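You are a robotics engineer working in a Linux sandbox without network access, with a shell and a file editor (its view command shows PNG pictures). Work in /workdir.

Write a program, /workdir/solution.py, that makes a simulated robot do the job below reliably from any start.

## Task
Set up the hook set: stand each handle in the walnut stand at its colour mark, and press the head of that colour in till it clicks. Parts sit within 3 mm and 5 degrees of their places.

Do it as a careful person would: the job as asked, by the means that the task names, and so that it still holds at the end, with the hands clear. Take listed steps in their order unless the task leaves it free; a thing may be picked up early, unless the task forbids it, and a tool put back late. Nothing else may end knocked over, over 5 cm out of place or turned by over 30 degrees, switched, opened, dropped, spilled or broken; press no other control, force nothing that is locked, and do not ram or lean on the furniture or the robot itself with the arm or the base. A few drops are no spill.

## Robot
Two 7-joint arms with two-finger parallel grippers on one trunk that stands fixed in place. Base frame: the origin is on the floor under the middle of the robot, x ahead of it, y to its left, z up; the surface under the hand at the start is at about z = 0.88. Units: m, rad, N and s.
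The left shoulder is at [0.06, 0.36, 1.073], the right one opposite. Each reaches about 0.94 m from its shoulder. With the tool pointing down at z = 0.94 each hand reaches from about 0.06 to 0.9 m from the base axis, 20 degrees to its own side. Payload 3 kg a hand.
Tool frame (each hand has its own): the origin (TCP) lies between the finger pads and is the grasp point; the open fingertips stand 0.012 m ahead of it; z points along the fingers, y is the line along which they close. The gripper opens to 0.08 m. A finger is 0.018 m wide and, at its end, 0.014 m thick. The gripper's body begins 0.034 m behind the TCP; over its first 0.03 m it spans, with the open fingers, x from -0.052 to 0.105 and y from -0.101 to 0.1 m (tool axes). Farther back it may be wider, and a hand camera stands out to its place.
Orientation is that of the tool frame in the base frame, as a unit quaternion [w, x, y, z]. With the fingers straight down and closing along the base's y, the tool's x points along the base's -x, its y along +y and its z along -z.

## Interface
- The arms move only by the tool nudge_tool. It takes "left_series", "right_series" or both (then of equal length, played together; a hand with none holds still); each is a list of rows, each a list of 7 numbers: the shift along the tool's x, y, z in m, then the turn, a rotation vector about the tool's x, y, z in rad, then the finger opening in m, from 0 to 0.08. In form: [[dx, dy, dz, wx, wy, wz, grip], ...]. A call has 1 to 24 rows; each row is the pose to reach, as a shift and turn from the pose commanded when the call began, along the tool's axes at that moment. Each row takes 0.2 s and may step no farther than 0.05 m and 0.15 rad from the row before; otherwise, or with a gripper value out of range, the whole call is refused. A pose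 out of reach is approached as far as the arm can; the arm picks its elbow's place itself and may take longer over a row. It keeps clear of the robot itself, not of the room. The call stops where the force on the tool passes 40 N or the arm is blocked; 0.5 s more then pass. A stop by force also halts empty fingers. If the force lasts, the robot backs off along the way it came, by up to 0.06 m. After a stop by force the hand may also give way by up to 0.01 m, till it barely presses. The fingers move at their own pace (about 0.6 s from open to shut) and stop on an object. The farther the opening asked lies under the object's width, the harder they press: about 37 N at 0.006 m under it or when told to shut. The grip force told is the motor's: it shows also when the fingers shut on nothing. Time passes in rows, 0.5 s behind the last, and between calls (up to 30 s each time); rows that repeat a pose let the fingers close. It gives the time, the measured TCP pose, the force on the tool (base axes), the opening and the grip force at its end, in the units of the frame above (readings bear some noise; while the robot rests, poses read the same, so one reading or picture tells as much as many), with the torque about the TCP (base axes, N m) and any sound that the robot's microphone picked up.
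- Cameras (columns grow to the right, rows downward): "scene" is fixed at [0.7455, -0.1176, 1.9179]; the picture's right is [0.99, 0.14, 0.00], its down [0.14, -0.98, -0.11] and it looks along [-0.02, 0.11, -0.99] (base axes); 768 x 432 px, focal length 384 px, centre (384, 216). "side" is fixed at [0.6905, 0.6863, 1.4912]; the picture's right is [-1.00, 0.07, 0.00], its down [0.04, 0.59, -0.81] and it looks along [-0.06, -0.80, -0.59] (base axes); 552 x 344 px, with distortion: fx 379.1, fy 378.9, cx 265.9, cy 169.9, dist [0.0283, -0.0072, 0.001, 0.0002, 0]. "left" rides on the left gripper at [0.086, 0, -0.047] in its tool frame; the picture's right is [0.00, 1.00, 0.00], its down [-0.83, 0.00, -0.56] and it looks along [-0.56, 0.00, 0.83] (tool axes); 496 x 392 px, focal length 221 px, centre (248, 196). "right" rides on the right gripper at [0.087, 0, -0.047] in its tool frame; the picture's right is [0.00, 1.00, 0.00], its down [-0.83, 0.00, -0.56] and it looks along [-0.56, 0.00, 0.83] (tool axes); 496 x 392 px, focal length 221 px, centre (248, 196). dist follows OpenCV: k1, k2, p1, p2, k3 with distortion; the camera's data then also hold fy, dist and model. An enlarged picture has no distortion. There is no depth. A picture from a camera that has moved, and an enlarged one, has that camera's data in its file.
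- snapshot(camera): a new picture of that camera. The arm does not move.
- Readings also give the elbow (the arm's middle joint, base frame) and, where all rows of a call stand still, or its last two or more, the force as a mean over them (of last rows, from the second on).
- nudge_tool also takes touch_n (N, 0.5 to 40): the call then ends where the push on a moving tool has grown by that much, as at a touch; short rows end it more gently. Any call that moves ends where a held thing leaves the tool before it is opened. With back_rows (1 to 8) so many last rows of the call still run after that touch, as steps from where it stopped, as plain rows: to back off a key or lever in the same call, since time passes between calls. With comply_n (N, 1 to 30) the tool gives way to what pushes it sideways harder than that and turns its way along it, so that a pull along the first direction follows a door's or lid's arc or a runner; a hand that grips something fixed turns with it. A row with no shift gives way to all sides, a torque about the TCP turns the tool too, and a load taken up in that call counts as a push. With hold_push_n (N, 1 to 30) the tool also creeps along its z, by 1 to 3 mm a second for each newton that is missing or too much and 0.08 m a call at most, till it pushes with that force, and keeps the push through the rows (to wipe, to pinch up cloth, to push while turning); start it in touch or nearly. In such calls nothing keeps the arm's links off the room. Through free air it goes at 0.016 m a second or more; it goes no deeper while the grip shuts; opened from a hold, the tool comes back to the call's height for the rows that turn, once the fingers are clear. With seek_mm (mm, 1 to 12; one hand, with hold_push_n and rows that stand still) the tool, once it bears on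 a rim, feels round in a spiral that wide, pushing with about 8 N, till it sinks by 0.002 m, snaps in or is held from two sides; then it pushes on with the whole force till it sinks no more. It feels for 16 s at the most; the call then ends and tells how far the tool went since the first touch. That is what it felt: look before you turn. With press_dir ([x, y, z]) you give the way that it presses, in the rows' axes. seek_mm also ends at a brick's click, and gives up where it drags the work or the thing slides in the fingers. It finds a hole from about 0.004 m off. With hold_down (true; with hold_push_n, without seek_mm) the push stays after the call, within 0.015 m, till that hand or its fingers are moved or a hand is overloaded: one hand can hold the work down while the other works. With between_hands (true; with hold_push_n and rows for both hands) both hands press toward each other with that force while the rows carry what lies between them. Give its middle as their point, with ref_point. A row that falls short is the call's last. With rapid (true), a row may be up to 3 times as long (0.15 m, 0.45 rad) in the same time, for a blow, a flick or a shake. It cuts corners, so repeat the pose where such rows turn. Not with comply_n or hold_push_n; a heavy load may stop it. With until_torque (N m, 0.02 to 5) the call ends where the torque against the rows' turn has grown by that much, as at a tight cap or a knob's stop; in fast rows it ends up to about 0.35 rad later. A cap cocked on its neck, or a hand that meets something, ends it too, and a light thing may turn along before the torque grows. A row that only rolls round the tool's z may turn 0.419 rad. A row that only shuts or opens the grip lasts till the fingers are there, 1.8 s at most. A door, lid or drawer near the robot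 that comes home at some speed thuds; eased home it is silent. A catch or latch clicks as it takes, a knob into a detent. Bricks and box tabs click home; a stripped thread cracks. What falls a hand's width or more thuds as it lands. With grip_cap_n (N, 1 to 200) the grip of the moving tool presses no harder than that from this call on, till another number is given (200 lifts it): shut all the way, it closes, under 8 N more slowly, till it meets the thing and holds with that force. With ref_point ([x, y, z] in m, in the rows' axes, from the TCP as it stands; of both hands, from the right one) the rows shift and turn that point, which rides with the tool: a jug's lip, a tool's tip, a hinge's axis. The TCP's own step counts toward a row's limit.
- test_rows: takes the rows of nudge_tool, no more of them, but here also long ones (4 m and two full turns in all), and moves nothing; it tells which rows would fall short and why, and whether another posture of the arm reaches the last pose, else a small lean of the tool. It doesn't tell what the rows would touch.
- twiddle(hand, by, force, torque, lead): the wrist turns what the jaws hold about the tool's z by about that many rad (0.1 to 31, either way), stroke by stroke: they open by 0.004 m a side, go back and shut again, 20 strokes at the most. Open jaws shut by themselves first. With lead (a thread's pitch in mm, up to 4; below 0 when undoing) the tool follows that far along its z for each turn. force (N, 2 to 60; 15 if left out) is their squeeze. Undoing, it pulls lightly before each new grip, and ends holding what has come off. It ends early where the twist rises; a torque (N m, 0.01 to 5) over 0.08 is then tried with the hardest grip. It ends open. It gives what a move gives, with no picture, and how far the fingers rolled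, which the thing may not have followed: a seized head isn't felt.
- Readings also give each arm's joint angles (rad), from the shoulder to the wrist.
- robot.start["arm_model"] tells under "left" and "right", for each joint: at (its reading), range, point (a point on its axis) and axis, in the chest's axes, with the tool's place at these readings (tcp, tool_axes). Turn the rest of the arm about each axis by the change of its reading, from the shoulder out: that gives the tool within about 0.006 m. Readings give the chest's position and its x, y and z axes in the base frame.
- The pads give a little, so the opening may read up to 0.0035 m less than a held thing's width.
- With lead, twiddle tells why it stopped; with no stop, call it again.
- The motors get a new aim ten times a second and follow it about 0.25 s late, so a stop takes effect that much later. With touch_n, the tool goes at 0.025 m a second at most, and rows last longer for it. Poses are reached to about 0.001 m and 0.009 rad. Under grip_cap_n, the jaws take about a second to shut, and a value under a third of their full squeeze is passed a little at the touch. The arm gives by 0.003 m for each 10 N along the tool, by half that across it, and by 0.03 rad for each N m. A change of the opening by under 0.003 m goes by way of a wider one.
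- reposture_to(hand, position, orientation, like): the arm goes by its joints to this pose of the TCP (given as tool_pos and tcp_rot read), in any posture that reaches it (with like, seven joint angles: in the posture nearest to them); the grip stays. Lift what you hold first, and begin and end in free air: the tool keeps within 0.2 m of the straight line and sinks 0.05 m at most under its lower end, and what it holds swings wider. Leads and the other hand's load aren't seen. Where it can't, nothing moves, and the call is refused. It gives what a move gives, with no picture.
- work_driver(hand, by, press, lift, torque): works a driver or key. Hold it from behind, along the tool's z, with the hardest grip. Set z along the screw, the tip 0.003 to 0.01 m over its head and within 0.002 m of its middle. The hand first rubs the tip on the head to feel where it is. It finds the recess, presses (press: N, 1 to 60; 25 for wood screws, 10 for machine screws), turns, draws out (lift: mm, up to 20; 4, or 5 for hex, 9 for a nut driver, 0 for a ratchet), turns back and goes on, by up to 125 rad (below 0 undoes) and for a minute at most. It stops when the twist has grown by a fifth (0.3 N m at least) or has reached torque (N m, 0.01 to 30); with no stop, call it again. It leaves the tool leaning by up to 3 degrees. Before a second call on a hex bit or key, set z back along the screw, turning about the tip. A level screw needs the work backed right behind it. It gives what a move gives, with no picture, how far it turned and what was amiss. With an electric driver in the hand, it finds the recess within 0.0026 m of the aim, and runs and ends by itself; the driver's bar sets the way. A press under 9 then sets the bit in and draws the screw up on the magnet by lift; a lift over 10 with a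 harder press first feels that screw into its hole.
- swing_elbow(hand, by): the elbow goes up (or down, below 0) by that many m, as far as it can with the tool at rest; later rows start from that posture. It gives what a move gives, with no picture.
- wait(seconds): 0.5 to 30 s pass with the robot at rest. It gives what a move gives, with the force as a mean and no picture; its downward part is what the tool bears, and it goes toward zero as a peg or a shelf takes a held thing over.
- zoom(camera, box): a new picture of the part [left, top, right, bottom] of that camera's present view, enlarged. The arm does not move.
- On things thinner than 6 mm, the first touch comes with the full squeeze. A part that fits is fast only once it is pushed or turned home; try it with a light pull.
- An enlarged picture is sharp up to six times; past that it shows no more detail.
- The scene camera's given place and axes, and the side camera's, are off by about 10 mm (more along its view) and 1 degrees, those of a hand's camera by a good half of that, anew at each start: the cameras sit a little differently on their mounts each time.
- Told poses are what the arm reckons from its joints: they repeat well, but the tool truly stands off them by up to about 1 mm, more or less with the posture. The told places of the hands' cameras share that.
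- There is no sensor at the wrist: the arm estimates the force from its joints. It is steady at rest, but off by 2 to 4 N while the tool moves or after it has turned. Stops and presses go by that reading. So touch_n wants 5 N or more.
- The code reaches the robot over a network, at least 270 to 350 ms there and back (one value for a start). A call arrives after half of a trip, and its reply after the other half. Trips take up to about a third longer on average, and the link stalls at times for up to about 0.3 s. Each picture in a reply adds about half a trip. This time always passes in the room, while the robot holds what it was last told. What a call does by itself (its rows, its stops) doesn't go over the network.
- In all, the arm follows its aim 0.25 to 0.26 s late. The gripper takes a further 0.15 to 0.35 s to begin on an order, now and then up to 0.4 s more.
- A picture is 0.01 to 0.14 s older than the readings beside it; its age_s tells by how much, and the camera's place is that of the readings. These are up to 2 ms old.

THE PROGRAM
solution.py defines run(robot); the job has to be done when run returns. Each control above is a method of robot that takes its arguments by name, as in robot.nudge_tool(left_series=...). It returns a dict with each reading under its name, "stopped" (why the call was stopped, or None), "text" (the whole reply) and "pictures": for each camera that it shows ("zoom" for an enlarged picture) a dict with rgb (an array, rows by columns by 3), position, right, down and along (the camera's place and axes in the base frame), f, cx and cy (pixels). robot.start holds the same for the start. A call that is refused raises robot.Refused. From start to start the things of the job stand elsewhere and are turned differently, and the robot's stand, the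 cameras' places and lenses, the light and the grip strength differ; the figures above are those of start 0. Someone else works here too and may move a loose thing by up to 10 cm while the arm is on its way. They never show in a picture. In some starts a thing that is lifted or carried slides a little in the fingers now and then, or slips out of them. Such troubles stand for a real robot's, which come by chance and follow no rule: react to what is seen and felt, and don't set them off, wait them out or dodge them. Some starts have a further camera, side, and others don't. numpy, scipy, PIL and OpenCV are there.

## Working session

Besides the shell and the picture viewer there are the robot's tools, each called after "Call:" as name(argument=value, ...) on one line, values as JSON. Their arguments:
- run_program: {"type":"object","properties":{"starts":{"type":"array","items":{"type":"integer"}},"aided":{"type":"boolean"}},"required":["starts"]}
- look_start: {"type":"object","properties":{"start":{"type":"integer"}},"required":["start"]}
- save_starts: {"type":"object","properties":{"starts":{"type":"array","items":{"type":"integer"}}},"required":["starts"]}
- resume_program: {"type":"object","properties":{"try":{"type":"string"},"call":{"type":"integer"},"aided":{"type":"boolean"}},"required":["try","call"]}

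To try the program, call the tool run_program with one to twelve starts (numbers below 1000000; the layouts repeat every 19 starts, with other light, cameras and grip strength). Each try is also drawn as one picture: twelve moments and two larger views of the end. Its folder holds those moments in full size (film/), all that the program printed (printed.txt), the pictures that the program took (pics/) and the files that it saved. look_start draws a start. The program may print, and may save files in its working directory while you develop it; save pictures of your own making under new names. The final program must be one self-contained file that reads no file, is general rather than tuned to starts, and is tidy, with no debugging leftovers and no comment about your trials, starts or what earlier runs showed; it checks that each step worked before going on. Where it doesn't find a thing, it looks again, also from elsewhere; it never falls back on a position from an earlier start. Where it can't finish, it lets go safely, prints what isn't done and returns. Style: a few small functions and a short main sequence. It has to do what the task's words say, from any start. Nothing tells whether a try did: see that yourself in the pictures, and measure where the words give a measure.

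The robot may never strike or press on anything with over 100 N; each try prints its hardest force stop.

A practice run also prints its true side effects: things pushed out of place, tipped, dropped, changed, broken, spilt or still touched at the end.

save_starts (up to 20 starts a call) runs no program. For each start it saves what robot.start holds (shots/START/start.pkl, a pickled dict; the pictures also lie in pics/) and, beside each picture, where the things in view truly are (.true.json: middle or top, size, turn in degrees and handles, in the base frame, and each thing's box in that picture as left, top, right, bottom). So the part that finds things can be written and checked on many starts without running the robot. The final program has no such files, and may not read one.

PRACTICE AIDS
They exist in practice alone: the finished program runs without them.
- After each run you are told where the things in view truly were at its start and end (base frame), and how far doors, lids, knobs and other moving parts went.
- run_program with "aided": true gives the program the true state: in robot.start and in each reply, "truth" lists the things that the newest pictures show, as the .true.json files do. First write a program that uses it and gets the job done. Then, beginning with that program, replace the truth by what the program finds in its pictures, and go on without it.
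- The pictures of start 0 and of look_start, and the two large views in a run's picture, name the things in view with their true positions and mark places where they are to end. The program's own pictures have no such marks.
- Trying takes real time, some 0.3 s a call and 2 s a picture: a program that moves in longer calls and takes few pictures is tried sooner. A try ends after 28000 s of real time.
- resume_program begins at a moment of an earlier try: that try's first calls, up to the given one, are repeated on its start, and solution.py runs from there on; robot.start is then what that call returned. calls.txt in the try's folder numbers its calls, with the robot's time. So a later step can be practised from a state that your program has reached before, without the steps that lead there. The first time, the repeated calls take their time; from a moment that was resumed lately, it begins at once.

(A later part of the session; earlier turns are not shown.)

```bash
cd /workdir && cat src/10_vision.py
```

```text
"""Set up the hook set: seven handles into the walnut stand, then a head into each handle."""
import re
from collections import Counter
from contextlib import suppress
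from functools import cache, cached_property, partial
from itertools import chain, combinations, product

import cv2
import numpy as np
from scipy.optimize import least_squares
from scipy.spatial.transform import Rotation

UP = np.array([0.0, 0.0, 1.0])
TABLE_Z = 0.88

# Colours in the order of the stand's marks: hue range, saturation range, typical tint.
COLOURS = {
    "red": ((350, 374), (0.53, 1.0), (1.00, 0.29, 0.28)),
    "orange": ((16, 32), (0.58, 1.0), (1.00, 0.52, 0.22)),
    "yellow": ((38, 62), (0.53, 1.0), (1.00, 0.82, 0.21)),
    "green": ((70, 150), (0.30, 1.0), (0.52, 1.00, 0.48)),
    "blue": ((195, 245), (0.20, 1.0), (0.30, 0.53, 1.00)),
    "purple": ((250, 316), (0.20, 1.0), (0.76, 0.50, 1.00)),
    "pink": ((316, 366), (0.25, 0.53), (1.00, 0.57, 0.71)),
}

STAND_SIZE = np.array([0.33, 0.09])
STAND_TOP = TABLE_Z + 0.044
HANDLE_TOP = TABLE_Z + 0.104
HOOK_TOP = TABLE_Z + 0.176
HOLES = {c: np.array([0.044 * (i - 3), 0.014]) for i, c in enumerate(COLOURS)}
HOLE_RADIUS = 0.0089
MARK_OFFSET = np.array([0.0, -0.0299])
MARK_SIZE = np.array([0.0352, 0.0176])
CORNERS = np.array([[-0.5, -0.5], [0.5, -0.5], [0.5, 0.5], [-0.5, 0.5]])
RIM = STAND_SIZE * np.vstack([np.linspace(a, b, n, endpoint=False)
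                              for a, b, n in zip(CORNERS, np.roll(CORNERS, -1, 0), (16, 4, 16, 4))])
PEG = 0.013
CELL = 0.002


# ---------------------------------------------------------------- shapes

def unit(v):
    return v / np.linalg.norm(v, axis=-1, keepdims=True)


def level(angle):
    """The horizontal direction at that angle from the base's x."""
    return np.array([np.cos(angle), np.sin(angle), 0.0])


def turn_onto(a, b):
    """The smallest rotation that takes the direction a to the direction b."""
    return Rotation.align_vectors([b], [a])[0].as_matrix()


def lathe(*profile):
    """Points of a body turned about z, from (height, radius) pairs."""
    a = np.linspace(0, 2 * np.pi, 40, endpoint=False)
    return np.vstack([np.c_[r * np.cos(a), r * np.sin(a), np.full(40, h)] for h, r in profile])


def grid(middle, span, z):
    """Places at the height z, CELL apart, within span of a middle in x and y."""
    xs, ys = (np.arange(-s, s, CELL) + c for c, s in zip(middle, np.broadcast_to(span, 2)))
    return np.stack(np.meshgrid(xs, ys, [z], indexing="ij"), -1)[:, :, 0]


def on_stand(stand, points, z=STAND_TOP):
    """Base-frame places of points given in the plan of a stand at (x, y, yaw)."""
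    (x, y, yaw), (u, v) = np.moveaxis(stand, -1, 0), np.moveaxis(points, -1, 0)
    cos, sin = np.cos(yaw), np.sin(yaw)
    return np.stack(np.broadcast_arrays(x + u * cos - v * sin, y + u * sin + v * cos, z), -1)


def apart(a, b):
    """How far the corners of two stands are from each other at most."""
    return np.linalg.norm(on_stand(a, CORNERS * STAND_SIZE) - on_stand(b, CORNERS * STAND_SIZE), axis=1).max()


def stand_bulk(stand):
    """Points round the stand and its hooks."""
    return np.vstack([on_stand(stand, CORNERS * (STAND_SIZE + 0.008), z) for z in (TABLE_Z, STAND_TOP)]
                     + [on_stand(stand, HOLES["green"] + CORNERS * [0.29, 0.02], HOOK_TOP)])


def stand_shapes(stand, z=STAND_TOP):
    """The marks and holes of the stand, as (convex point cloud, colour) pairs."""
    rim = lathe((0, HOLE_RADIUS))[:, :2]
    marks = [(on_stand(stand, h + MARK_OFFSET + CORNERS * MARK_SIZE, z), c) for c, h in HOLES.items()]
    return marks + [(on_stand(stand, h + rim, z - 0.001), "dark") for h in HOLES.values()]


class Part:
    """A handle or a head. Heights count along its axis from its foot."""

    def __init__(self, kind, colour):
        self.kind, self.colour, self.index = kind, colour, list(COLOURS).index(colour)
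        if kind == "handle":
            self.length, self.grip_at = 0.092, 0.084
            self.stored_z, self.seated_z, self.mouth_z = TABLE_Z + 0.006, TABLE_Z + 0.012, STAND_TOP
            self.sections = [(0.028, 0.0085), (0.06, 0.0085), (0.08, 0.0073), (0.092, 0.0073)]
            self.bodies = [(lathe((0, 0.007), (0.0015, 0.0085), (0.055, 0.0085), (0.092, 0.0074)), colour),
                           (lathe((0.0917, 0.0031)), "dark")]
        else:
            d = 0.004 + 0.001 * self.index
            self.length, self.grip_at = 0.085, 0.075
            self.stored_z, self.seated_z, self.mouth_z = TABLE_Z + 0.011, HANDLE_TOP - PEG, HANDLE_TOP
            self.sections = [(PEG, 0.0075), (0.022, 0.0075), (0.04, d / 2), (0.085 - 1.2 * d, d / 2)]
            self.bodies = [(lathe((PEG, 0.0075), (0.025, 0.0075), (0.029, d / 2 + 0.0005)), colour),
                           (lathe((0.029, d / 2), (0.085 - 1.05 * d, d / 2), (0.085 - 0.4 * d, 0.38 * d),
                                  (0.085, 0.16 * d)), colour)]
        self.sunk = self.sections[0][0]  # in its block
        self.bulk = lathe(*[(height, 0.012) for height in np.linspace(0.02, self.length, 5)])

    def __str__(self):
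        return f"{self.colour} {self.kind}"

    def width(self, height):
        return 2 * np.interp(height, *zip(*self.sections))

    def shapes(self, foot, axis=UP, sunk=0.0):
        """What shows of the part when it is sunk that deep in a hole, as (convex point cloud, colour) pairs."""
        turn = turn_onto(UP, axis)
        return [(foot + np.maximum(cloud, [-1, -1, sunk]) @ turn.T, colour) for cloud, colour in self.bodies]


# ---------------------------------------------------------------- seeing

def white_of(rgb):
    """The colour cast of a camera, from the bright and pale part of its picture."""
    rgb = rgb.reshape(-1, 3).astype(np.float32)
    top = rgb.max(1)
    white = np.median(rgb[(rgb.min(1) > 0.7 * top) & (top >= np.percentile(top, 50)) & (top < 250)], 0)
    return white / white.mean()


def sample(image, uv):
    uv = np.clip(uv, -1e4, 1e4).astype(np.float32)
    return cv2.remap(image, uv[..., 0], uv[..., 1], cv2.INTER_LINEAR)


class View:
    """A picture and the place of its camera, corrected by how that sits on its mount."""

    def __init__(self, picture, white, mount):
        self.rgb = cv2.GaussianBlur(picture["rgb"].astype(np.float32) / white, (0, 0), 0.7)
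        self.f, self.centre = picture["f"], np.array([picture["cx"], picture["cy"]]) - 0.5
        axes = np.column_stack([picture["right"], picture["down"], picture["along"]])
        self.told = np.array(picture["position"]), Rotation.from_matrix(axes).as_matrix()
        self.remount(mount)

    def remount(self, mount):
        self.eye = self.told[0] + self.told[1] @ mount[:3]
        self.axes = self.told[1] @ Rotation.from_rotvec(mount[3:]).as_matrix()

    def project(self, points):
        p = (points - self.eye) @ self.axes
        return self.centre + self.f * p[..., :2] / np.maximum(p[..., 2:], 1e-3)

    def ground(self, uv, z):
        """Where the rays through these pixels meet the level z."""
        rays = (uv - self.centre) / self.f @ self.axes[:, :2].T + self.axes[:, 2]
        return self.eye + rays * (z - self.eye[2]) / np.minimum(rays[..., 2:], -1e-3)

    def shows(self, uv, margin=0):
        return np.all((uv >= margin) & (uv <= np.array(self.rgb.shape[1::-1]) - 1 - margin), -1)

    def erase(self, cloud):
        """Paint out what a convex cloud covers."""
        cv2.fillConvexPoly(self.rgb, cv2.convexHull(self.project(cloud).round().astype(np.int32)), (200, 200, 200))
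        return self

    @cached_property
    def hsv(self):
        return cv2.cvtColor(self.rgb, cv2.COLOR_RGB2HSV)

    def mask(self, hues, saturations, *_):
        h, s, v = np.moveaxis(self.hsv, 2, 0)
        within = ((h - hues[0]) % 360 <= hues[1] - hues[0]) & (s >= saturations[0]) & (s <= saturations[1])
        return (within & (v > 30)).astype(np.float32)

    @cached_property
    def coloured(self):
        return np.max([self.mask(*ranges) for ranges in COLOURS.values()], 0)


def outline(view, cloud, count=48):
    """Evenly spaced points on a convex cloud's outline, as weights of its points, and their normals."""
    uv = view.project(cloud)
    hull = cv2.convexHull(uv.astype(np.float32), returnPoints=False)[:, 0]
    after = np.roll(hull, -1)
    sides = uv[after] - uv[hull]
    lengths = np.linalg.norm(sides, axis=1) + 1e-9
    ends = np.cumsum(lengths)
    at = (np.arange(count) + 0.5) / count * ends[-1]
    i = np.searchsorted(ends, at)
    weights = np.zeros((count, len(cloud)))
    weights[np.arange(count), hull[i]] = (ends[i] - at) / lengths[i]
    weights[np.arange(count), after[i]] = 1 - (ends[i] - at) / lengths[i]
    return weights, sides[i, ::-1] * [1, -1] / lengths[i, None]


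def contrast(inside, outside, colour):
    """From 0 to 1, how plainly that colour, be it full or paled by a sheen, ends between two sets of pixels."""
    if colour == "dark":
        return np.clip((0.8 - (inside.max(-1) + 5) / (outside.max(-1) + 5)) / 0.3, 0, 1)
    tints = [(rgb + 2) / (rgb.max(-1, keepdims=True) + 2) for rgb in (inside, outside)]
    full, change = np.array(COLOURS[colour][2], np.float32), 0
    for own, leeway, scale in ((full, 0.45, 0.3), (0.4 + 0.6 * full, 0.2 * np.linalg.norm(1 - full), 0.15)):
        within, without = (np.linalg.norm(tint - own, axis=-1) for tint in tints)
        change = np.maximum(change, ((without - within) / scale - 0.2) * (within < leeway))
    return np.minimum(change, 1)


def find_edges(view, uv, normals, colour, reach):
    """Along each normal, where that colour ends within reach pixels, and whether it clearly does."""
    step = max(0.5, reach / 16)
    lag = int(np.ceil(1.5 / step))
    offsets = step * np.arange(-np.ceil(reach / step) - lag, np.ceil(reach / step) + lag + 1)
    rgb = sample(view.rgb, uv[:, None] + offsets[:, None] * normals[:, None])
    slope = np.linalg.norm(np.gradient(rgb, axis=1), axis=2)[:, lag:-lag] / step
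    score = (slope * contrast(rgb[:, :-2 * lag], rgb[:, 2 * lag:], colour))[:, 1:-1]
    score *= (slope[:, 1:-1] >= slope[:, :-2]) & (slope[:, 1:-1] > slope[:, 2:])
    rows, best = np.arange(len(uv)), score.argmax(1) + 1
    a, b, c = (slope[rows, best + k] for k in (-1, 0, 1))
    shift = offsets[best + lag] + step * (c - a) / np.maximum(2 * (2 * b - a - c), 1e-6)
    return uv + shift[:, None] * normals, (score.max(1) > 0.5) & view.shows(uv, offsets[-1])


def plainness(view, shapes, shifts):
    """For each of many small shifts, how plainly the outlines of these shapes show there."""
    score = 0
    for cloud, colour in shapes:
        weights, normals = outline(view, cloud)
        uv = view.project(weights @ cloud + shifts[:, None])
        across = normals * max(1.5, 0.0007 * view.f / np.linalg.norm(cloud[0] - view.eye))
        score += contrast(sample(view.rgb, uv - across), sample(view.rgb, uv + across), colour).mean(1)
    return score / len(shapes)


def fit(scene, guess, spread, reaches):
    """Fit the numbers of a model to the edges in pictures.

    scene(x) lists (view, convex cloud, colour). Edges are sought within each of the reaches (m) in
    turn, and spread tells how far each number may be from its guess. Gives the numbers and, for each
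    shape, the share of its outline that was found.
    """
    x = guess = np.array(guess, float)
    for reach in reaches:
        matches = []
        for view, cloud, colour in scene(x):
            weights, normals = outline(view, cloud)
            pixels = np.clip(reach * view.f / np.linalg.norm(cloud[0] - view.eye), 1.5, 60)
            edges, clear = find_edges(view, view.project(weights @ cloud), normals, colour, pixels)
            matches.append((weights[clear], edges[clear], normals[clear] / (0.25 * pixels)))

        def misses(y):
            return [np.sum((view.project(weights @ cloud) - edges) * normals, 1)
                    for (view, cloud, _), (weights, edges, normals) in zip(scene(y), matches)]

        def residuals(step):
            return np.concatenate(misses(x + step * spread) + [((x - guess) / spread + step) / 3])

        x = x + least_squares(residuals, np.zeros(len(x)), loss="cauchy", max_nfev=15, ftol=1e-4).x * spread
    return x, np.array([np.sum(abs(m) < 2) / 48 for m in misses(x)])


def find_stand(view):
    """The stand's (x, y, yaw) from its colour marks and holes, or None."""
    marks, masks = [], {c: view.mask(*COLOURS[c]) for c in COLOURS}
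    for colour, mask in masks.items():
        _, _, stats, middles = cv2.connectedComponentsWithStats(mask.astype(np.uint8))
        places = view.ground(middles[1:], STAND_TOP)
        areas = stats[1:, 4] * ((places - view.eye) @ view.axes[:, 2] / view.f) ** 2 / MARK_SIZE.prod()
        marks += [(HOLES[colour] + MARK_OFFSET, p) for p in places[(areas > 0.3) & (areas < 1.6)]]
    guesses = []
    for (a, p), (b, q) in combinations(marks, 2):
        if b[0] > a[0] and abs(np.linalg.norm(q - p) - (b[0] - a[0])) < 0.012:
            yaw = np.arctan2(q[1] - p[1], q[0] - p[0])
            middle = (p + q) / 2 - on_stand(yaw * UP, (a + b) / 2)
            guesses.append(np.append(middle[:2], yaw))
    spots = MARK_OFFSET + np.vstack([CORNERS * 0.7, CORNERS * 0.3]) * MARK_SIZE

    def marks_seen(stand):
        return sum(sample(masks[c], view.project(on_stand(stand, h + spots))[None]).mean() for c, h in HOLES.items())

    guesses = sorted((g for g in guesses if marks_seen(g) > 1.5), key=marks_seen, reverse=True)
    fits = []
    while guesses and len(fits) < 4:  # the row of seated handles can pass for the row of marks at first sight
        fits.append(fit(lambda x: [(view, *shape) for shape in stand_shapes(x)],
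                        guesses[0], [0.01, 0.01, 0.1], (0.005, 0.002, 0.001)))
        guesses = [g for g in guesses if apart(g, guesses[0]) > 0.015]
    stand, found = max(fits, key=lambda result: result[1].sum(), default=(None, np.zeros(1)))
    DBG['stand'] = found, [f[1].sum() for f in fits]  # dev
    return stand if found.sum() > 3.3 else None


def spot_upright(view, part, z, around, span):
    """The likeliest foot of the part standing at height z within span of a place, or None."""
    feet = grid(around, span, z)
    distance = CELL * np.hypot(*np.mgrid[-8:9, -8:9])
    # Bare metal mirrors the wood, which turns a part's hue toward that of the next colour.
    own = view.mask(*COLOURS[part.colour]) - view.mask(*list(COLOURS.values())[part.index - 1])
    shape = share = 0
    for height, radius in part.sections:
        uv = view.project(feet + height * UP)
        disc, ring = distance < radius - 0.0005, abs(distance - radius - 0.004) < 0.002
        shape += cv2.filter2D(sample(view.coloured, uv), -1, disc / disc.sum() - 0.8 * ring / ring.sum())
        share += cv2.filter2D(sample(own, uv), -1, disc / disc.sum())
    score = np.maximum(shape, 0) * share / len(part.sections) ** 2
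    best = np.unravel_index(score.argmax(), score.shape)
    DBG['spot'] = score[best]  # dev
    return feet[best] if score[best] > 0.15 else None


def fit_upright(view, part, guess):
    """The foot of the part standing within a centimetre of a guess, by its outline, or None."""
    shifts = grid([0, 0], 0.02, 0).reshape(-1, 3) / 2
    guess = guess + shifts[plainness(view, part.shapes(guess, UP, part.sunk), shifts).argmax()]
    xy, found = fit(lambda x: [(view, *s) for s in part.shapes(np.append(x, guess[2]), UP, part.sunk)],
                    guess[:2], [0.003, 0.003], (0.0015, 0.0007))
    DBG['found'] = found  # dev
    return np.append(xy, guess[2]) if found[0] > 0.18 and found.mean() > 0.25 else None


def find_upright(view, part, z, around, span):
    """The foot of the part standing at height z within span of a place, or None."""
    guess = spot_upright(view, part, z, around, span)
    return None if guess is None else fit_upright(view, part, guess)


def shows_upright(view, part, foot):
    """Whether the part's colour shows where its upper half would be if it stood on that foot."""
    rings = foot + lathe(*[(height, 0.002) for height in np.linspace(0.04, 0.075, 8)]).reshape(8, -1, 3)
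    share = sample(view.mask(*COLOURS[part.colour]), view.project(rings)).max(1).mean()
    DBG.setdefault('shares', []).append(round(float(share), 2))  # dev
    return share > 0.4


def find_held(view, part, foot, axis, pinch, across):
    """The foot and axis of a part that may have slid or swung in the fingers since a guess, or None.

    The fingers pinch it at the place pinch, closing along across.
    """
    axes = np.array([unit(np.cross(across, axis)), across, axis])
    hang = (pinch - foot) @ axis - 0.005
    play = 6 if part.kind == "handle" else 0  # mm ahead or back; a head's outline does not tell this from a slide

    def pose(x):
        swung = unit(axis + x[3:] @ axes[:2])
        return foot + hang * axis + x[:2] @ axes[:2] + (x[2] - hang) * swung, swung

    def scene(x):
        return [(view, *shape) for shape in part.shapes(*pose(x))]

    slides = 0.001 * np.mgrid[-play:play + 1, -1:2, -26:21:1.5].reshape(3, -1).T
    guesses, scores = [], []
    for swing in np.linspace(-0.4, 0.4, 51):
        swung = pose(np.array([0, 0, 0, swing, 0]))
        guesses += [np.c_[slides, np.tile([swing, 0], (len(slides), 1))]]
        scores += [plainness(view, part.shapes(*swung), slides @ [*axes[:2], swung[1]])]
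    guesses = np.vstack(guesses)
    guess = guesses[np.argmax(np.concatenate(scores) - abs(guesses) @ [8, 8, 1, 0.1, 0])]
    slid = fit(scene, guess, [0.00001 + 0.0001 * play, 0.0005, 0.001, 0.03, 0.005], (0.002, 0.001, 0.0005))
    stayed = fit(scene, np.zeros(5), [0.001, 0.0005, 0.00001, 0.03, 0.005], (0.004, 0.002, 0.001, 0.0005))
    DBG['free'] = slid[0]  # dev
    needed = 0.05 if abs(slid[0][2]) > 0.003 else 0.25  # a slide of a few mm hardly shows
    x, found = slid if slid[1].sum() > stayed[1].sum() + needed else stayed
    DBG['held'] = x, found  # dev
    return pose(x) if found.mean() > 0.18 else None


def spot_loose(views, part, around, span):
    """The likeliest middle and direction of the part in any pose within span of a place, or None."""
    masks = [view.mask(*COLOURS[part.colour]) for view in views]
    cells = np.vstack([grid(around, span, z)[::2, ::2] for z in np.arange(TABLE_Z + 0.003, HOOK_TOP, 2 * CELL)])
    cells = cells[np.min([sample(mask, view.project(cells)) for view, mask in zip(views, masks)], 0) > 0.5]
    if len(cells) < 8:
        return None
    a, b = np.random.default_rng(0).choice(cells, (2, 30000, 1))
    middles, ways = (a + b) / 2, unit(b - a + 1e-6)
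    along, across = np.mgrid[-0.4:0.4:8j, -2:3].reshape(2, -1, 1)
    inside, score = abs(across[:, 0]) < 2, 0
    across = across * 0.35 * part.width(0.05) + 0.002 * np.trunc(across / 2)
    for view, mask in zip(views, masks):
        points = middles + along * part.length * ways + across * unit(np.cross(ways, middles - view.eye))
        shown = sample(mask, view.project(points)) / len(views)
        score += shown[:, inside].mean(1) - shown[:, ~inside].mean(1)
    best = score > 0.95 * score.max()
    DBG['spot'] = score.max(), len(cells)  # dev
    if score.max() < 0.4:
        return None
    return middles[best, 0].mean(0), np.linalg.svd(ways[best, 0], full_matrices=False)[2][0]


def fit_loose(views, part, middle, way):
    """The foot and axis of a part that was spotted there, whichever way round it is, or None."""
    def scene(x):
        shapes = part.shapes(x[:3], unit(x[3:] - x[:3]))
        return [(view, cloud, colour) for view in views for cloud, colour in shapes if colour == part.colour]

    ends = [middle + np.outer([-below, 1 - below], part.length * axis)
            for axis in (way, -way) if axis @ UP > -0.85 for below in (0.5, 0.65)]
    fits = [fit(scene, guess.ravel(), [0.005] * 6, (0.008, 0.004, 0.002, 0.001, 0.0005)) for guess in ends]
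    DBG['lying'] = [round(f[1].mean(), 2) for f in fits]  # dev
    x, found = max(fits, key=lambda result: result[1].mean())
    return (x[:3], unit(x[3:] - x[:3])) if found.mean() > 0.25 else None


def find_front(view):
    """The x of the table's front edge: the plainest straight step in colour ahead of the robot."""
    places = grid([0.6, view.eye[1] / 2], [0.15, 0.25], TABLE_Z)
    rgb = sample(view.rgb, view.project(places))
    steps = np.percentile(np.linalg.norm(rgb[4:] - rgb[:-4], axis=2), 40, axis=1)
    return places[steps.argmax() + 2, 0, 0]


def find_clutter(view, places):
    """Which places of a grid on the table are taken by something."""
    things = cv2.morphologyEx(view.mask((0, 360), (0.22, 1.0)), cv2.MORPH_CLOSE, np.ones((9, 9)))
    taken = np.minimum(*(sample(things, view.project(places + height * UP)) for height in (0, 0.024))) > 0.5
    return cv2.morphologyEx(taken.astype(np.uint8), cv2.MORPH_OPEN, np.ones((7, 7))) > 0


DBG = {}  # dev
```

```bash
cd /workdir && cat src/20_arm.py src/30_bench.py
```

```text
# ---------------------------------------------------------------- the arms

LEAN = np.radians(30)  # of the fingers: the palm then clears the neighbours and the camera looks down
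REACH = 0.875  # from the shoulder, in plan, at the height of the parts
POSTURE = [0.0, 0.2, 0.0, 1.8, 0.0, 0.7, -3.1]
TWISTS = (-0.45, 4.9)  # of the wrist out of that posture, from stop to stop
MOST_ROWS = 24
# Opposite corners, in the tool's axes, of the palm with the wrist and of the camera with its stalk.
BODY = np.array([[[-0.052, -0.104, -0.2], [0.032, 0.104, -0.034]], [[0.0, -0.02, -0.11], [0.105, 0.02, -0.034]]])


class Trouble(Exception):
    """A step has not worked."""


def facing(yaw, lean=LEAN):
    """The tool's axes with the fingers leaning from straight down toward yaw, the camera ahead of them."""
    return Rotation.from_euler("ZY", [yaw, -lean]).as_matrix() @ np.diag([1.0, -1.0, -1.0])


def turn_between(a, b):
    """The rotation vector, in the axes a, that takes them to the axes b."""
    return Rotation.from_matrix(a.T @ b).as_rotvec()


def clearance(points, pos, axes):
    """How far the gripper's body keeps from these points in that pose."""
    local = ((points - pos) @ axes)[:, None]
    return np.maximum(BODY[:, 0] - local, local - BODY[:, 1]).max(-1).min(initial=1.0)


class Arm:
    """One arm, its camera and what it holds."""

    def __init__(self, robot, hand):
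        self.robot, self.hand = robot, hand
        self.side = 1 if hand == "left" else -1
        self.shoulder = np.array([0.06, 0.36 * self.side, 1.073])
        self.parking = np.array([0.66, 0.42 * self.side, 1.22]), facing(0.0)
        self.opening, self.held, self.clicked = 0.08, None, False
        self.white, self.mount, self.frame = None, np.zeros(6), None
        self.read(robot.start)

    def read(self, reply):
        self.pos = np.array(reply[f"{self.hand}_tool_pos"])
        self.axes = Rotation.from_quat(np.roll(reply[f"{self.hand}_tcp_rot"], -1)).as_matrix()
        self.gap = reply[f"{self.hand}_finger_gap"]
        self.joints = reply[f"{self.hand}_joint angles"]
        self.stopped = reply.get("stopped")
        self.clicked |= bool(re.search("heard:.*(snap|click)", reply.get("text", "")))
        if self.held and (self.gap < 0.0015 or "left the tool" in (self.stopped or "")):
            self.held = None
            self.grip(0.015)
            raise Trouble("it slipped out of the fingers")

    def distance(self, places):
        return np.linalg.norm((places - self.shoulder)[..., :2], axis=-1)

    def bearing(self, places):
        return np.arctan2(places[..., 1] - self.shoulder[1], places[..., 0] - self.shoulder[0])

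    def overreach(self, pos, axes):
        """How far the wrist would be beyond its reach in that pose, in plan."""
        along = axes[:, 2]
        back = self.shoulder + 0.1 * UP - pos
        wrist = pos - 0.2104 * along + 0.088 * unit(back - (back @ along) * along)
        return self.distance(wrist) - np.sqrt(0.712 ** 2 - (wrist[2] - self.shoulder[2]) ** 2)

    def in_reach(self, pos, axes):
        """That pose, drawn in as far as the arm's reach asks."""
        return pos - max(self.overreach(pos, axes), 0) * level(self.bearing(pos)), axes

    def twist(self, pos, yaw):
        """How far the wrist has to roll out of the working posture for the tool to face that way there."""
        return (self.side * (yaw - self.bearing(pos)) - TWISTS[0]) % (2 * np.pi) + TWISTS[0]

    def reposture(self, pos, axes, twist=0.0):
        """Go by the joints to a pose, in the working posture but for that twist."""
        orientation = np.roll(Rotation.from_matrix(axes).as_quat(), 1)
        try:
            self.read(self.robot.reposture_to(hand=self.hand, position=pos.tolist(), orientation=orientation.tolist(),
                                              like=POSTURE[:6] + [POSTURE[6] + float(twist)]))
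        except self.robot.Refused as refusal:
            raise Trouble(refusal) from None

    def move(self, *poses, step=0.045, **options):
        """Go straight from pose to pose and let the arm settle. Tells whether nothing stopped it."""
        path = [(self.pos, self.axes)]
        for pos, axes in poses:
            begin, turned = path[-1]
            turn = turn_between(turned, axes)
            rows = 1 + int(max(np.linalg.norm(pos - begin) / step, np.linalg.norm(turn) / 0.12))
            path += [(begin + k * (pos - begin), turned @ Rotation.from_rotvec(k * turn).as_matrix())
                     for k in np.minimum(np.arange(1, rows + 3) / rows, 1)]
        for i in range(0, len(path) - 1, MOST_ROWS):
            begin, turned = path[i]
            rows = [np.r_[(pos - begin) @ turned, turn_between(turned, axes), self.opening].tolist()
                    for pos, axes in path[i + 1:i + 1 + MOST_ROWS]]
            self.read(self.robot.nudge_tool(**{f"{self.hand}_series": rows}, **options))
            if self.stopped:
                return False
        return True

    def shift(self, by, **options):
        return self.move((self.pos + by, self.axes), **options)

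    def go(self, *poses, **options):
        """A move through free air."""
        if not self.move(*poses, **options):
            raise Trouble(self.stopped)

    def travel(self, pos, axes, height):
        """Go up, over with the TCP at that height at least, and down."""
        over = [(np.append(p[:2], height), a) for p, a in ((self.pos, self.axes), (pos, axes)) if p[2] < height - 0.003]
        self.go(*[self.in_reach(*pose) for pose in over + [(pos, axes)]])

    def wound_up(self):
        """Whether the shoulder or the wrist has strayed so far from the working posture that it may meet its stop."""
        return abs(self.joints[2]) > 1.35 or self.axes[0, 0] < 0

    def grip(self, opening):
        self.opening = opening
        self.shift(np.zeros(3))

    def snapshot(self):
        picture = self.robot.snapshot(camera=self.hand)["pictures"][self.hand]
        if self.white is None:
            self.white = white_of(picture["rgb"])
        self.frame = View(picture, self.white, self.mount), self.pos, self.axes
        return self.frame[0]

    def zoom(self, points, margin):
        """An enlarged view of these points, with a margin (m) around them."""
        view, pos, axes = self.frame
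        view.remount(self.mount)
        around = np.array(points)[:, None] + margin * np.vstack([np.eye(3), -np.eye(3)])
        uv = view.project(pos + (around.reshape(-1, 3) - self.pos) @ self.axes @ axes.T)
        size = np.array(view.rgb.shape[1::-1])
        box = np.r_[np.clip(uv.min(0), 0, size - 40), np.clip(uv.max(0), 40, size)].round().astype(int)
        picture = self.robot.zoom(camera=self.hand, box=box.tolist())["pictures"]["zoom"]
        return View(picture, self.white, self.mount)

    def hold(self, foot, axis):
        """Note where the part in the fingers has its foot and its axis at present."""
        self.held = (foot - self.pos) @ self.axes, axis @ self.axes

    def load(self):
        """The held part's foot and axis in the base frame."""
        return self.pos + self.axes @ self.held[0], self.axes @ self.held[1]

    def hang(self):
        """How far the fingers or their load reach under the TCP."""
        return max(self.pos[2] - self.load()[0][2], 0.02) if self.held else 0.02

    def standing(self, foot):
        """The pose in which the held part stands upright on that place."""
        axes = facing(self.bearing(foot))
        axes = turn_onto(axes @ self.held[1], UP) @ axes
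        return foot - axes @ self.held[0], axes


# ---------------------------------------------------------------- the bench

TABLE_DEPTH = 0.42
# Poses for seeing the stand from several sides: ahead, outward, height, outward yaw, lean.
VIEWPOINTS = [(-0.02, -0.02, 1.09, -0.5, LEAN), (-0.04, 0.08, 1.10, 0.4, LEAN), (-0.08, -0.10, 1.10, -0.9, LEAN),
              (-0.12, -0.02, 1.09, -0.3, 1.0), (0.02, 0.05, 1.12, -0.3, 0.3), (-0.06, 0.15, 1.24, -0.2, LEAN)]


class Bench:
    """The arms, and what is known of the things before them."""

    def __init__(self, robot):
        self.robot = robot
        self.arms = {"handle": Arm(robot, "left"), "head": Arm(robot, "right")}
        self.parts = {(kind, colour): Part(kind, colour) for kind in self.arms for colour in COLOURS}
        self.stand = self.home = self.front = None
        self.seated = set()
        self.seen, self.taken_from = {}, {}  # the feet of parts in their blocks
        self.loose = {}  # the feet and axes of parts that have fallen

    def colours(self, kind, seated):
        return [c for c in COLOURS if (self.parts[kind, c] in self.seated) == seated]

    def nearest_arm(self, place):
        return min(self.arms.values(), key=lambda arm: arm.distance(place))

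    def mouth(self, part):
        return on_stand(self.stand, HOLES[part.colour], part.mouth_z)

    def clear_z(self):
        """A height that is above everything on the table."""
        return (HOOK_TOP if self.colours("head", True) else HANDLE_TOP) + 0.028

    def seat(self, part):
        return on_stand(self.stand, HOLES[part.colour], part.seated_z)

    def obstacles(self):
        """Points round the stand and the parts in it."""
        return np.vstack([on_stand(self.stand, RIM)] + [self.seat(part) + part.bulk for part in self.seated])

    def travel(self, arm, pos, axes):
        """Take an arm and its load over everything to a pose, with the other arm out of the way."""
        for other in self.arms.values():
            if other is not arm:
                self.park(other)
        if arm.wound_up():
            self.park(arm)
        arm.travel(pos, axes, self.clear_z() + arm.hang())

    def park(self, arm):
        pos, axes = arm.parking
        if np.linalg.norm(arm.pos - pos) > 0.02:
            arm.travel(pos, arm.axes if arm.wound_up() else axes, self.clear_z() + arm.hang())
        if arm.wound_up() or np.linalg.norm(turn_between(arm.axes, axes)) > 0.1:
            note('unwind', arm.hand, arm.joints)  # dev
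            arm.reposture(pos, axes)

    def look_down(self, arm, place, z=1.2):
        """A picture from above that place, with the TCP at the height z."""
        yaw = arm.bearing(place)
        self.travel(arm, np.append(place[:2], z) - 0.05 * level(yaw), facing(yaw))
        return arm.snapshot()

    def stand_views(self, arm):
        """Pictures that may show the stand: from here, from over its last place, from all over the table."""
        yield arm.snapshot()
        if self.stand is not None:
            yield self.look_down(arm, on_stand(self.stand, MARK_OFFSET))
        for place in ([0.8, 0.1], [0.8, -0.1], [0.65, 0.0], [0.9, 0.25]):
            yield self.look_down(arm, np.array(place) * [1, arm.side])

    def see_stand(self, arm, dragged=False):
        """Find the stand anew. Where someone else has moved it, that is its place from now on."""
        for view in self.stand_views(arm):
            stand = find_stand(view)
            if stand is not None:
                if self.stand is None or not dragged and apart(stand, self.stand) > 0.02:
                    self.home = stand
                    note('home', stand)  # dev
                self.stand = stand
                return view
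            note('no stand')  # dev
        raise Trouble("the stand is not to be seen")


def fit_mount(views, mount, stand):
    """How a camera sits on its mount, such that all its views agree on the stand; None if they don't."""
    def scene(x):
        for view in views:
            view.remount(x[:6])
        shapes = stand_shapes(x[6:9], x[9])
        return [(view, *shape) for view in views for shape in shapes]

    x, found = fit(scene, np.r_[mount, stand, STAND_TOP], [0.005] * 3 + [0.01] * 3 + [0.02, 0.02, 0.1, 0.003],
                   (0.01, 0.005, 0.002, 0.001))
    shares = found.reshape(len(views), -1).mean(1)
    note('mount', x[:6] * 1000, x[6:], shares)  # dev
    return x[:6] if np.sum(shares < 0.3) <= 1 else None


def calibrate(bench, arm):
    """Look at the stand from several sides, to learn the true place of the arm's camera."""
    for _ in range(3):
        bench.travel(arm, np.array([0.70, 0.15 * arm.side, 1.2]), facing(-0.2 * arm.side))
        bench.see_stand(arm)
        middle = on_stand(bench.stand, np.zeros(2), 0.0)
        middle -= level(arm.bearing(middle)) * max(arm.distance(middle) - 0.78, 0)
        views = []
        for ahead, outward, height, yaw, lean in VIEWPOINTS:
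            arm.go((middle + [ahead, outward * arm.side, height], facing(yaw * arm.side, lean)))
            views.append(arm.snapshot())
        mount = fit_mount(views, arm.mount, bench.stand)
        if mount is not None:
            arm.mount, bench.stand = mount, None
            bench.front = find_front(bench.see_stand(arm))
            note('front', bench.front)  # dev
            return
    raise Trouble(f"the {arm.hand} camera's views of the stand do not agree")


def get_ready(bench):
    for arm in bench.arms.values():
        arm.reposture(*arm.parking)
    for kind in ("head", "handle"):
        calibrate(bench, bench.arms[kind])
```

```bash
cd /workdir && cat src/40_parts.py src/50_stand.py
```

```text
# ---------------------------------------------------------------- moving the parts

MISSES = 0.0015 * np.array([[0, 0, 0], [0, 0, 0], [0, 1, 0], [0, -1, 0], [1, 0, 0], [-1, 0, 0]])  # allowed for, try by try


def overviews(bench, arm, places):
    """Enlarged views of the table round these places (ahead of its front edge, toward the arm's side)."""
    for ahead, outward in places:
        middle = np.array([bench.front + ahead, outward * arm.side, TABLE_Z])
        arm.opening = 0.08
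        bench.look_down(arm, middle - [0.04, 0.03 * arm.side, 0])
        yield arm.zoom([middle], 0.19), middle


def locate(bench, arm, part):
    """Note all parts of that kind that stand in their block. Tells whether this one is among them."""
    for view, middle in overviews(bench, arm, [(0.2, 0.27), (0.14, 0.17), (0.22, 0.4)]):
        view.erase(stand_bulk(bench.stand))
        for other in (bench.parts[part.kind, c] for c in bench.colours(part.kind, False)):
            foot = find_upright(view, other, other.stored_z, middle, 0.19)
            if foot is not None:
                bench.seen[other] = foot
        if part in bench.seen:
            return True
    return False


def free_axes(bench, arm, pos):
    """The way to turn the gripper at that place so that it is clear of the parts in the stand."""
    obstacles = bench.obstacles()
    choices = [facing(arm.bearing(pos) + arm.side * twist) for twist in sorted(np.linspace(-0.4, 1.0, 8), key=abs)]
    return max(choices, key=lambda axes: min(clearance(obstacles, pos, axes), 0.008) - 5 * max(arm.overreach(pos, axes), 0))


def take(arm, part, foot, axes, approach, height=None, axis=UP):
    """Grip a part at that height, or else at its top, coming from the side of approach."""
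    height = height or part.grip_at
    pos = foot + height * axis - 0.003 * axes[:, 2] * [1, 1, 0]
    arm.opening = part.width(height) + 0.014 + 0.03 * abs(axis @ axes[:, 1])
    arm.go((pos + approach, axes))
    arm.move((pos, axes), step=0.004, touch_n=8)
    if np.linalg.norm(arm.pos - pos) < 0.013:
        arm.grip(0.0)
    note('gap', arm.gap, (arm.pos - pos) * 1000)  # dev
    gap = arm.gap
    if not -0.003 < gap - part.width(height) < 0.002:
        let_go(arm, approach)
        raise Trouble(f"no grip on the {part}: the fingers stood {gap * 1000:.0f} mm apart")
    across, pinch = arm.axes[:, 1], foot + height * axis
    axis = unit(axis - across * (axis @ across))
    arm.hold(pinch - across * ((pinch - arm.pos) @ across) - height * axis, axis)


def let_go(arm, retreat=0.03 * UP):
    arm.held = None
    arm.grip(max(arm.opening, np.clip(arm.gap + 0.012, 0.016, 0.03)))
    arm.shift(retreat, step=0.012)


def draw_out(bench, arm, part, foot):
    """Lift a part that stands near that place. Tells whether it was there."""
    axes, arm.opening = free_axes(bench, arm, foot + part.grip_at * UP), 0.034
    bench.travel(arm, foot + (part.grip_at + 0.05) * UP, axes)
    foot = fit_upright(arm.zoom([foot, foot + part.length * UP], 0.025), part, foot)
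    note('take', part, foot, DBG.get('found'))  # dev
    if foot is not None:
        take(arm, part, foot, axes, 0.03 * UP)
        bench.taken_from[part] = arm.load()[0]
        arm.go((arm.pos + 0.03 * UP, arm.axes), step=0.012)
    return foot is not None


def fetch(bench, arm, part):
    """Get a part into its hand: out of its block, or else from wherever it is found."""
    if part in bench.seen and draw_out(bench, arm, part, bench.seen.pop(part)):
        return
    if locate(bench, arm, part) and draw_out(bench, arm, part, bench.seen.pop(part)):
        return
    foot, axis = see_loose(bench, part)
    if axis @ UP < 0.98 or not draw_out(bench, arm, part, foot):
        rescue(bench, part)
    bench.loose.pop(part, None)


def see_load(arm, part):
    """Measure how the part sits in the fingers. Tells whether it could be made out."""
    foot, axis = arm.load()
    view = arm.zoom([foot - 0.03 * axis, foot + part.length * axis], 0.018)
    pose = find_held(view, part, foot, axis, arm.pos, arm.axes[:, 1])
    note('held', part, DBG['held'][0] * 1000, DBG['held'][1], DBG['free'][2] * 1000)  # dev
    if pose is not None:
        arm.hold(*pose)
    return pose is not None


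def see_mouth(bench, arm, part):
    """The middle of the part's hole or socket, or None where a handle does not show."""
    mouth, handle = bench.mouth(part), bench.parts["handle", part.colour]
    if part is handle:
        return mouth
    foot = fit_upright(arm.zoom([mouth], 0.04), handle, mouth - handle.length * UP)
    note('socket', foot if foot is None else (foot - mouth)[:2] * 1000, DBG['found'])  # dev
    return None if foot is None else foot + handle.length * UP


def aim(bench, arm, part):
    """Carry the part upright to just short of its hole or socket. Gives the middle of that as seen from there."""
    for swing in (0.0, 0.9, -0.9, 0.0):
        mouth = bench.mouth(part)
        if arm.distance(mouth) > REACH + 0.018:
            raise Trouble("its place is out of reach")
        short = np.append(mouth[:2], bench.clear_z()) - 0.05 * level(arm.bearing(mouth) + swing)
        bench.travel(arm, *arm.standing(short))
        bench.see_stand(arm)
        see_load(arm, part)
        foot, axis = arm.load()
        if np.linalg.norm((foot - bench.mouth(part))[:2]) < 0.07 and axis @ UP > np.cos(0.05):
            mouth = see_mouth(bench, arm, part)
            if mouth is not None:
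                return mouth
    raise Trouble("it does not come in line with its place")


def press(arm, to_z, force, step):
    """Lower the held part till it bears with that force. Gives how far above a height its foot then is."""
    arm.shift((to_z - 0.01 - force / 1000 - arm.load()[0][2]) * UP, step=step, touch_n=force)
    note('press', force, (arm.load()[0][2] - to_z) * 1000, bool(arm.stopped), arm.clicked)  # dev
    return arm.load()[0][2] - to_z


def hover(bench, arm, mouth):
    """Bring the held part down, upright, to just over a mouth."""
    pos, axes = arm.standing(mouth + 0.008 * UP)
    bench.travel(arm, pos + (bench.clear_z() - mouth[2] - 0.008) * UP, axes)
    free = arm.move(arm.in_reach(pos + 0.025 * UP, axes), (pos, axes), step=0.005, touch_n=8)
    for _ in range(3):
        if free and np.linalg.norm((arm.pos - pos)[:2]) > 0.0005:
            free = arm.move((pos, axes))
    note('over', (arm.load()[0] - mouth) * 1000)  # dev
    return free


def push_home(arm, part):
    """Push the held part into the mouth under it. Tells whether it is home."""
    if part.kind == "handle":
        return abs(press(arm, part.seated_z, 8, 0.004)) < 0.005
    arm.clicked = False
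    if abs(press(arm, part.seated_z, 7, 0.002)) < PEG - 0.003:
        for force in (20, 30):
            if not arm.clicked:
                press(arm, part.seated_z, force, 0.003)
    return arm.clicked


def put_away(bench, arm, part):
    """Stand the held part in its block again."""
    foot = bench.taken_from[part]
    bench.travel(arm, *arm.standing(np.append(foot[:2], bench.clear_z())))
    see_load(arm, part)
    for miss in MISSES:
        if hover(bench, arm, foot + part.sunk * UP + miss) and press(arm, foot[2], 7, 0.003) < 0.007:
            break
    let_go(arm)


def install(bench, arm, part):
    """Take a part from its block to its place, or else back again."""
    try:
        fetch(bench, arm, part)
        for miss in MISSES:
            if hover(bench, arm, aim(bench, arm, part) + miss) and push_home(arm, part):
                bench.seated.add(part)
                let_go(arm)
                return
            arm.go((arm.pos + 0.02 * UP, arm.axes), step=0.01)
        raise Trouble("it does not go in")
    finally:
        if arm.held:
            put_away(bench, arm, part)


# ---------------------------------------------------------------- moving the stand

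SIDE_LEAN = np.radians(55)  # of the fingers, to grip a handle below its head
FEET = CORNERS * [0.29, 0.05]


@cache
def spin_table(colour):
    """Directions of a pull at that hole, and the turn per metre at which the stand's feet then slide least."""
    angles, spins = np.radians(np.arange(0, 360, 3)), np.linspace(-8, 8, 321)
    ways = np.c_[np.cos(angles), np.sin(angles)]
    slides = ways[:, None, None] + spins[:, None, None] * (FEET - HOLES[colour])[:, ::-1] * [-1, 1]
    return angles, spins[np.linalg.norm(slides, axis=-1).sum(-1).argmin(1)]


def pulled(stands, colour, shifts):
    """Where stands slide to when the hole of that colour is pulled by small shifts."""
    spins = np.interp(np.arctan2(shifts[:, 1], shifts[:, 0]) - stands[:, 2], *spin_table(colour), period=2 * np.pi)
    turned = (stands[:, 2] + spins * np.linalg.norm(shifts, axis=1))[:, None] * UP
    middles = on_stand(stands, HOLES[colour]) - on_stand(turned, HOLES[colour])
    return np.c_[middles[:, :2] + shifts, turned[:, 2]]


def wrapped(angle):
    return (angle + np.pi) % (2 * np.pi) - np.pi


def grip_yaw(bench, arm, colour, stands):
    """The yaw at which the arm can grip that seated handle with its palm clear of the others, else nan."""
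    hooks = bench.colours("head", True)
    others, widest = (bench.colours("handle", True), 1.5) if colour in hooks else (hooks, 1.15)
    near, far = (0.65, 0.92) if colour in hooks else (0.5, 0.89)
    place = on_stand(stands, HOLES[colour])
    yaw = bearing = arm.bearing(place)
    sides = {HOLES[c][0] < HOLES[colour][0] for c in others if c != colour}
    for side in sides:
        toward = stands[..., 2] + np.pi * side
        yaw = wrapped(toward + np.clip(wrapped(bearing - toward), -widest, widest))
    within = (near < arm.distance(place)) & (arm.distance(place) < far) & (abs(yaw - bearing) < 0.45)
    return np.where(within & (len(sides) < 2), yaw, np.nan)


def survey(bench):
    """Look at what else is on the table. Gives a grid of places and how far each is from such things."""
    places, taken = grid([0.75, 0.0], [0.35, 0.5], TABLE_Z), False
    for arm in bench.arms.values():
        arm.opening = 0.08
        bench.park(arm)
    for arm in bench.arms.values():
        taken = taken | find_clutter(arm.snapshot().erase(stand_bulk(bench.stand)), places)
    taken &= places[..., 0] > bench.front + 0.006
    for part, (foot, axis) in bench.loose.items():
        for point in np.linspace(foot, foot + part.length * axis, 12)[1:-1]:
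            taken |= np.linalg.norm((places - point)[..., :2], axis=-1) < 0.007
    return places, CELL * cv2.distanceTransform((~taken).astype(np.uint8), cv2.DIST_L2, 5)


def room(bench, places, distances, stands):
    """How far stands are from touching a thing or the wall, or from losing a foot over the table's edge."""
    rims = on_stand(stands[..., None, :], RIM)
    cells = np.clip((rims - places[0, 0])[..., :2] / CELL, 0, np.array(distances.shape) - 1).astype(int)
    return np.min([distances[cells[..., 0], cells[..., 1]].min(-1),
                   bench.front + TABLE_DEPTH - rims[..., 0].max(-1), rims[..., 0].min(-1) - bench.front + 0.022], 0)


def plan_pull(bench, flaw, places, distances):
    """The first of up to three pulls that lessen flaw(stands) most, as (arm, colour, stand after it), or None."""
    # The wrist comes low for a handle that bears its head, so the arm's block has to be empty for that.
    grips = [(arm, c) for kind, arm in bench.arms.items() for c in bench.colours("handle", True)
             if c in bench.colours("head", False) or not bench.colours(kind, False)]
    ways = 0.01 * np.array([level(a)[:2] for a in np.arange(24) * np.pi / 12])
    least = np.clip(room(bench, places, distances, bench.stand) - 0.002, 0.003, 0.015)
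    # A plan is a row: the stand at its end, its effort, its first grip and the stand after its first pull.
    plans = np.r_[bench.stand, 0, -1, bench.stand][None]
    for depth in range(3):
        longer = [plans]
        for number, (arm, colour) in enumerate(grips):
            rows = plans[np.isfinite(grip_yaw(bench, arm, colour, plans[:, :3]))]
            rows, shifts = np.repeat(rows, len(ways), 0), np.tile(ways, (len(rows), 1))
            rows[:, 3] += 0.02
            effort = 0.001 if HOLES[colour][0] else 0.005  # pulled at its middle, the stand may swing either way
            for _ in range(12):
                stands = pulled(rows[:, :3], colour, shifts)
                first = rows[:, 4:] if depth else np.c_[np.full(len(rows), number), stands]
                free = np.isfinite(grip_yaw(bench, arm, colour, stands)) & (room(bench, places, distances, stands) > least)
                rows, shifts = np.c_[stands, rows[:, 3] + effort + 0.0002 * depth, first][free], shifts[free]
                longer.append(rows)
        plans = np.vstack(longer)
        plans = plans[np.argsort(flaw(plans[:, :3]) + plans[:, 3])]
        plans = plans[np.sort(np.unique((plans[:, :3] / [0.03, 0.03, 0.2]).round(), axis=0, return_index=True)[1])[:40]]
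    return (*grips[int(plans[0, 4])], plans[0, 5:]) if plans[0, 4] >= 0 else None


def pull(bench, arm, colour, goal):
    """Slide the stand toward a goal by the seated handle of that colour. Tells whether it went freely."""
    handle, stand = bench.parts["handle", colour], bench.stand
    foot, end = (on_stand(s, HOLES[colour], handle.seated_z) for s in (stand, goal))
    yaws = [grip_yaw(bench, arm, colour, s) for s in (stand, goal)]
    from_side = colour in bench.colours("head", True)
    first, last = (facing(yaw, SIDE_LEAN if from_side else LEAN) for yaw in yaws)
    approach, retreat = (-0.035 * level(yaw) if from_side else 0.03 * UP for yaw in yaws)
    arm.opening = 0.03
    bench.travel(arm, np.append((foot - 0.04 * level(yaws[0]))[:2], HOOK_TOP + 0.05), first)
    bench.see_stand(arm)
    if apart(bench.stand, stand) > 0.01:
        return True
    foot = on_stand(bench.stand, HOLES[colour], handle.seated_z)
    take(arm, handle, foot, first, approach)
    lifted, give = arm.pos + 0.003 * UP, 0.006 * unit(end - foot)
    free = False
    with suppress(Trouble):
        arm.go((lifted, first), (lifted + end - foot + give, last), step=0.005, touch_n=18)
        free = arm.shift(-give - 0.002 * UP)
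    note('pull', arm.hand, colour, bench.stand, end - foot, goal, None if free else 'JAM')  # dev
    let_go(arm, retreat)
    arm.shift(0.11 * UP - 0.03 * level(yaws[1]))
    bench.see_stand(arm, dragged=True)
    note('pulled', bench.stand, bench.stand - goal)  # dev
    return free


def beyond_reach(bench, arm, colours, stands, margin=0.0):
    """For each of these holes, by how much it is too far from the arm or too near the table's edge."""
    holes = on_stand(stands[..., None, :], np.array([HOLES[c] for c in colours]))
    return np.maximum(np.maximum(arm.distance(holes) - REACH, bench.front + 0.005 - holes[..., 0]) + margin, 0)


def astray(bench, stands, margin=0.0):
    """By how much stands are shifted, and their ends turned, too far out of the stand's own place."""
    shift = np.linalg.norm((stands - bench.home)[..., :2], axis=-1)
    turn = abs(wrapped(stands[..., 2] - bench.home[2]))
    return np.maximum(np.stack([shift - 0.04, 0.1 * (turn - 0.35)], -1) + margin, 0)


def slide_stand(bench, faults, enough):
    """Slide the stand so as to lessen faults(stands, margin), till enough(faults) or no pull helps."""
    def flaw(stands):
        return (np.sum(3 * faults(stands, 0.015) + 0.05 * (faults(stands, 0.004) > 0), -1)
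                + 0.2 * astray(bench, stands, 0.04).sum(-1))

    jams = 0
    for _ in range(8):
        if enough(faults(bench.stand, 0.0)) or jams == 3:
            return
        plan = plan_pull(bench, flaw, *survey(bench))
        if plan is None:
            return
        jams += not pull(bench, *plan)


def put_stand_back(bench):
    slide_stand(bench, partial(astray, bench), lambda faults: not faults.any())
```

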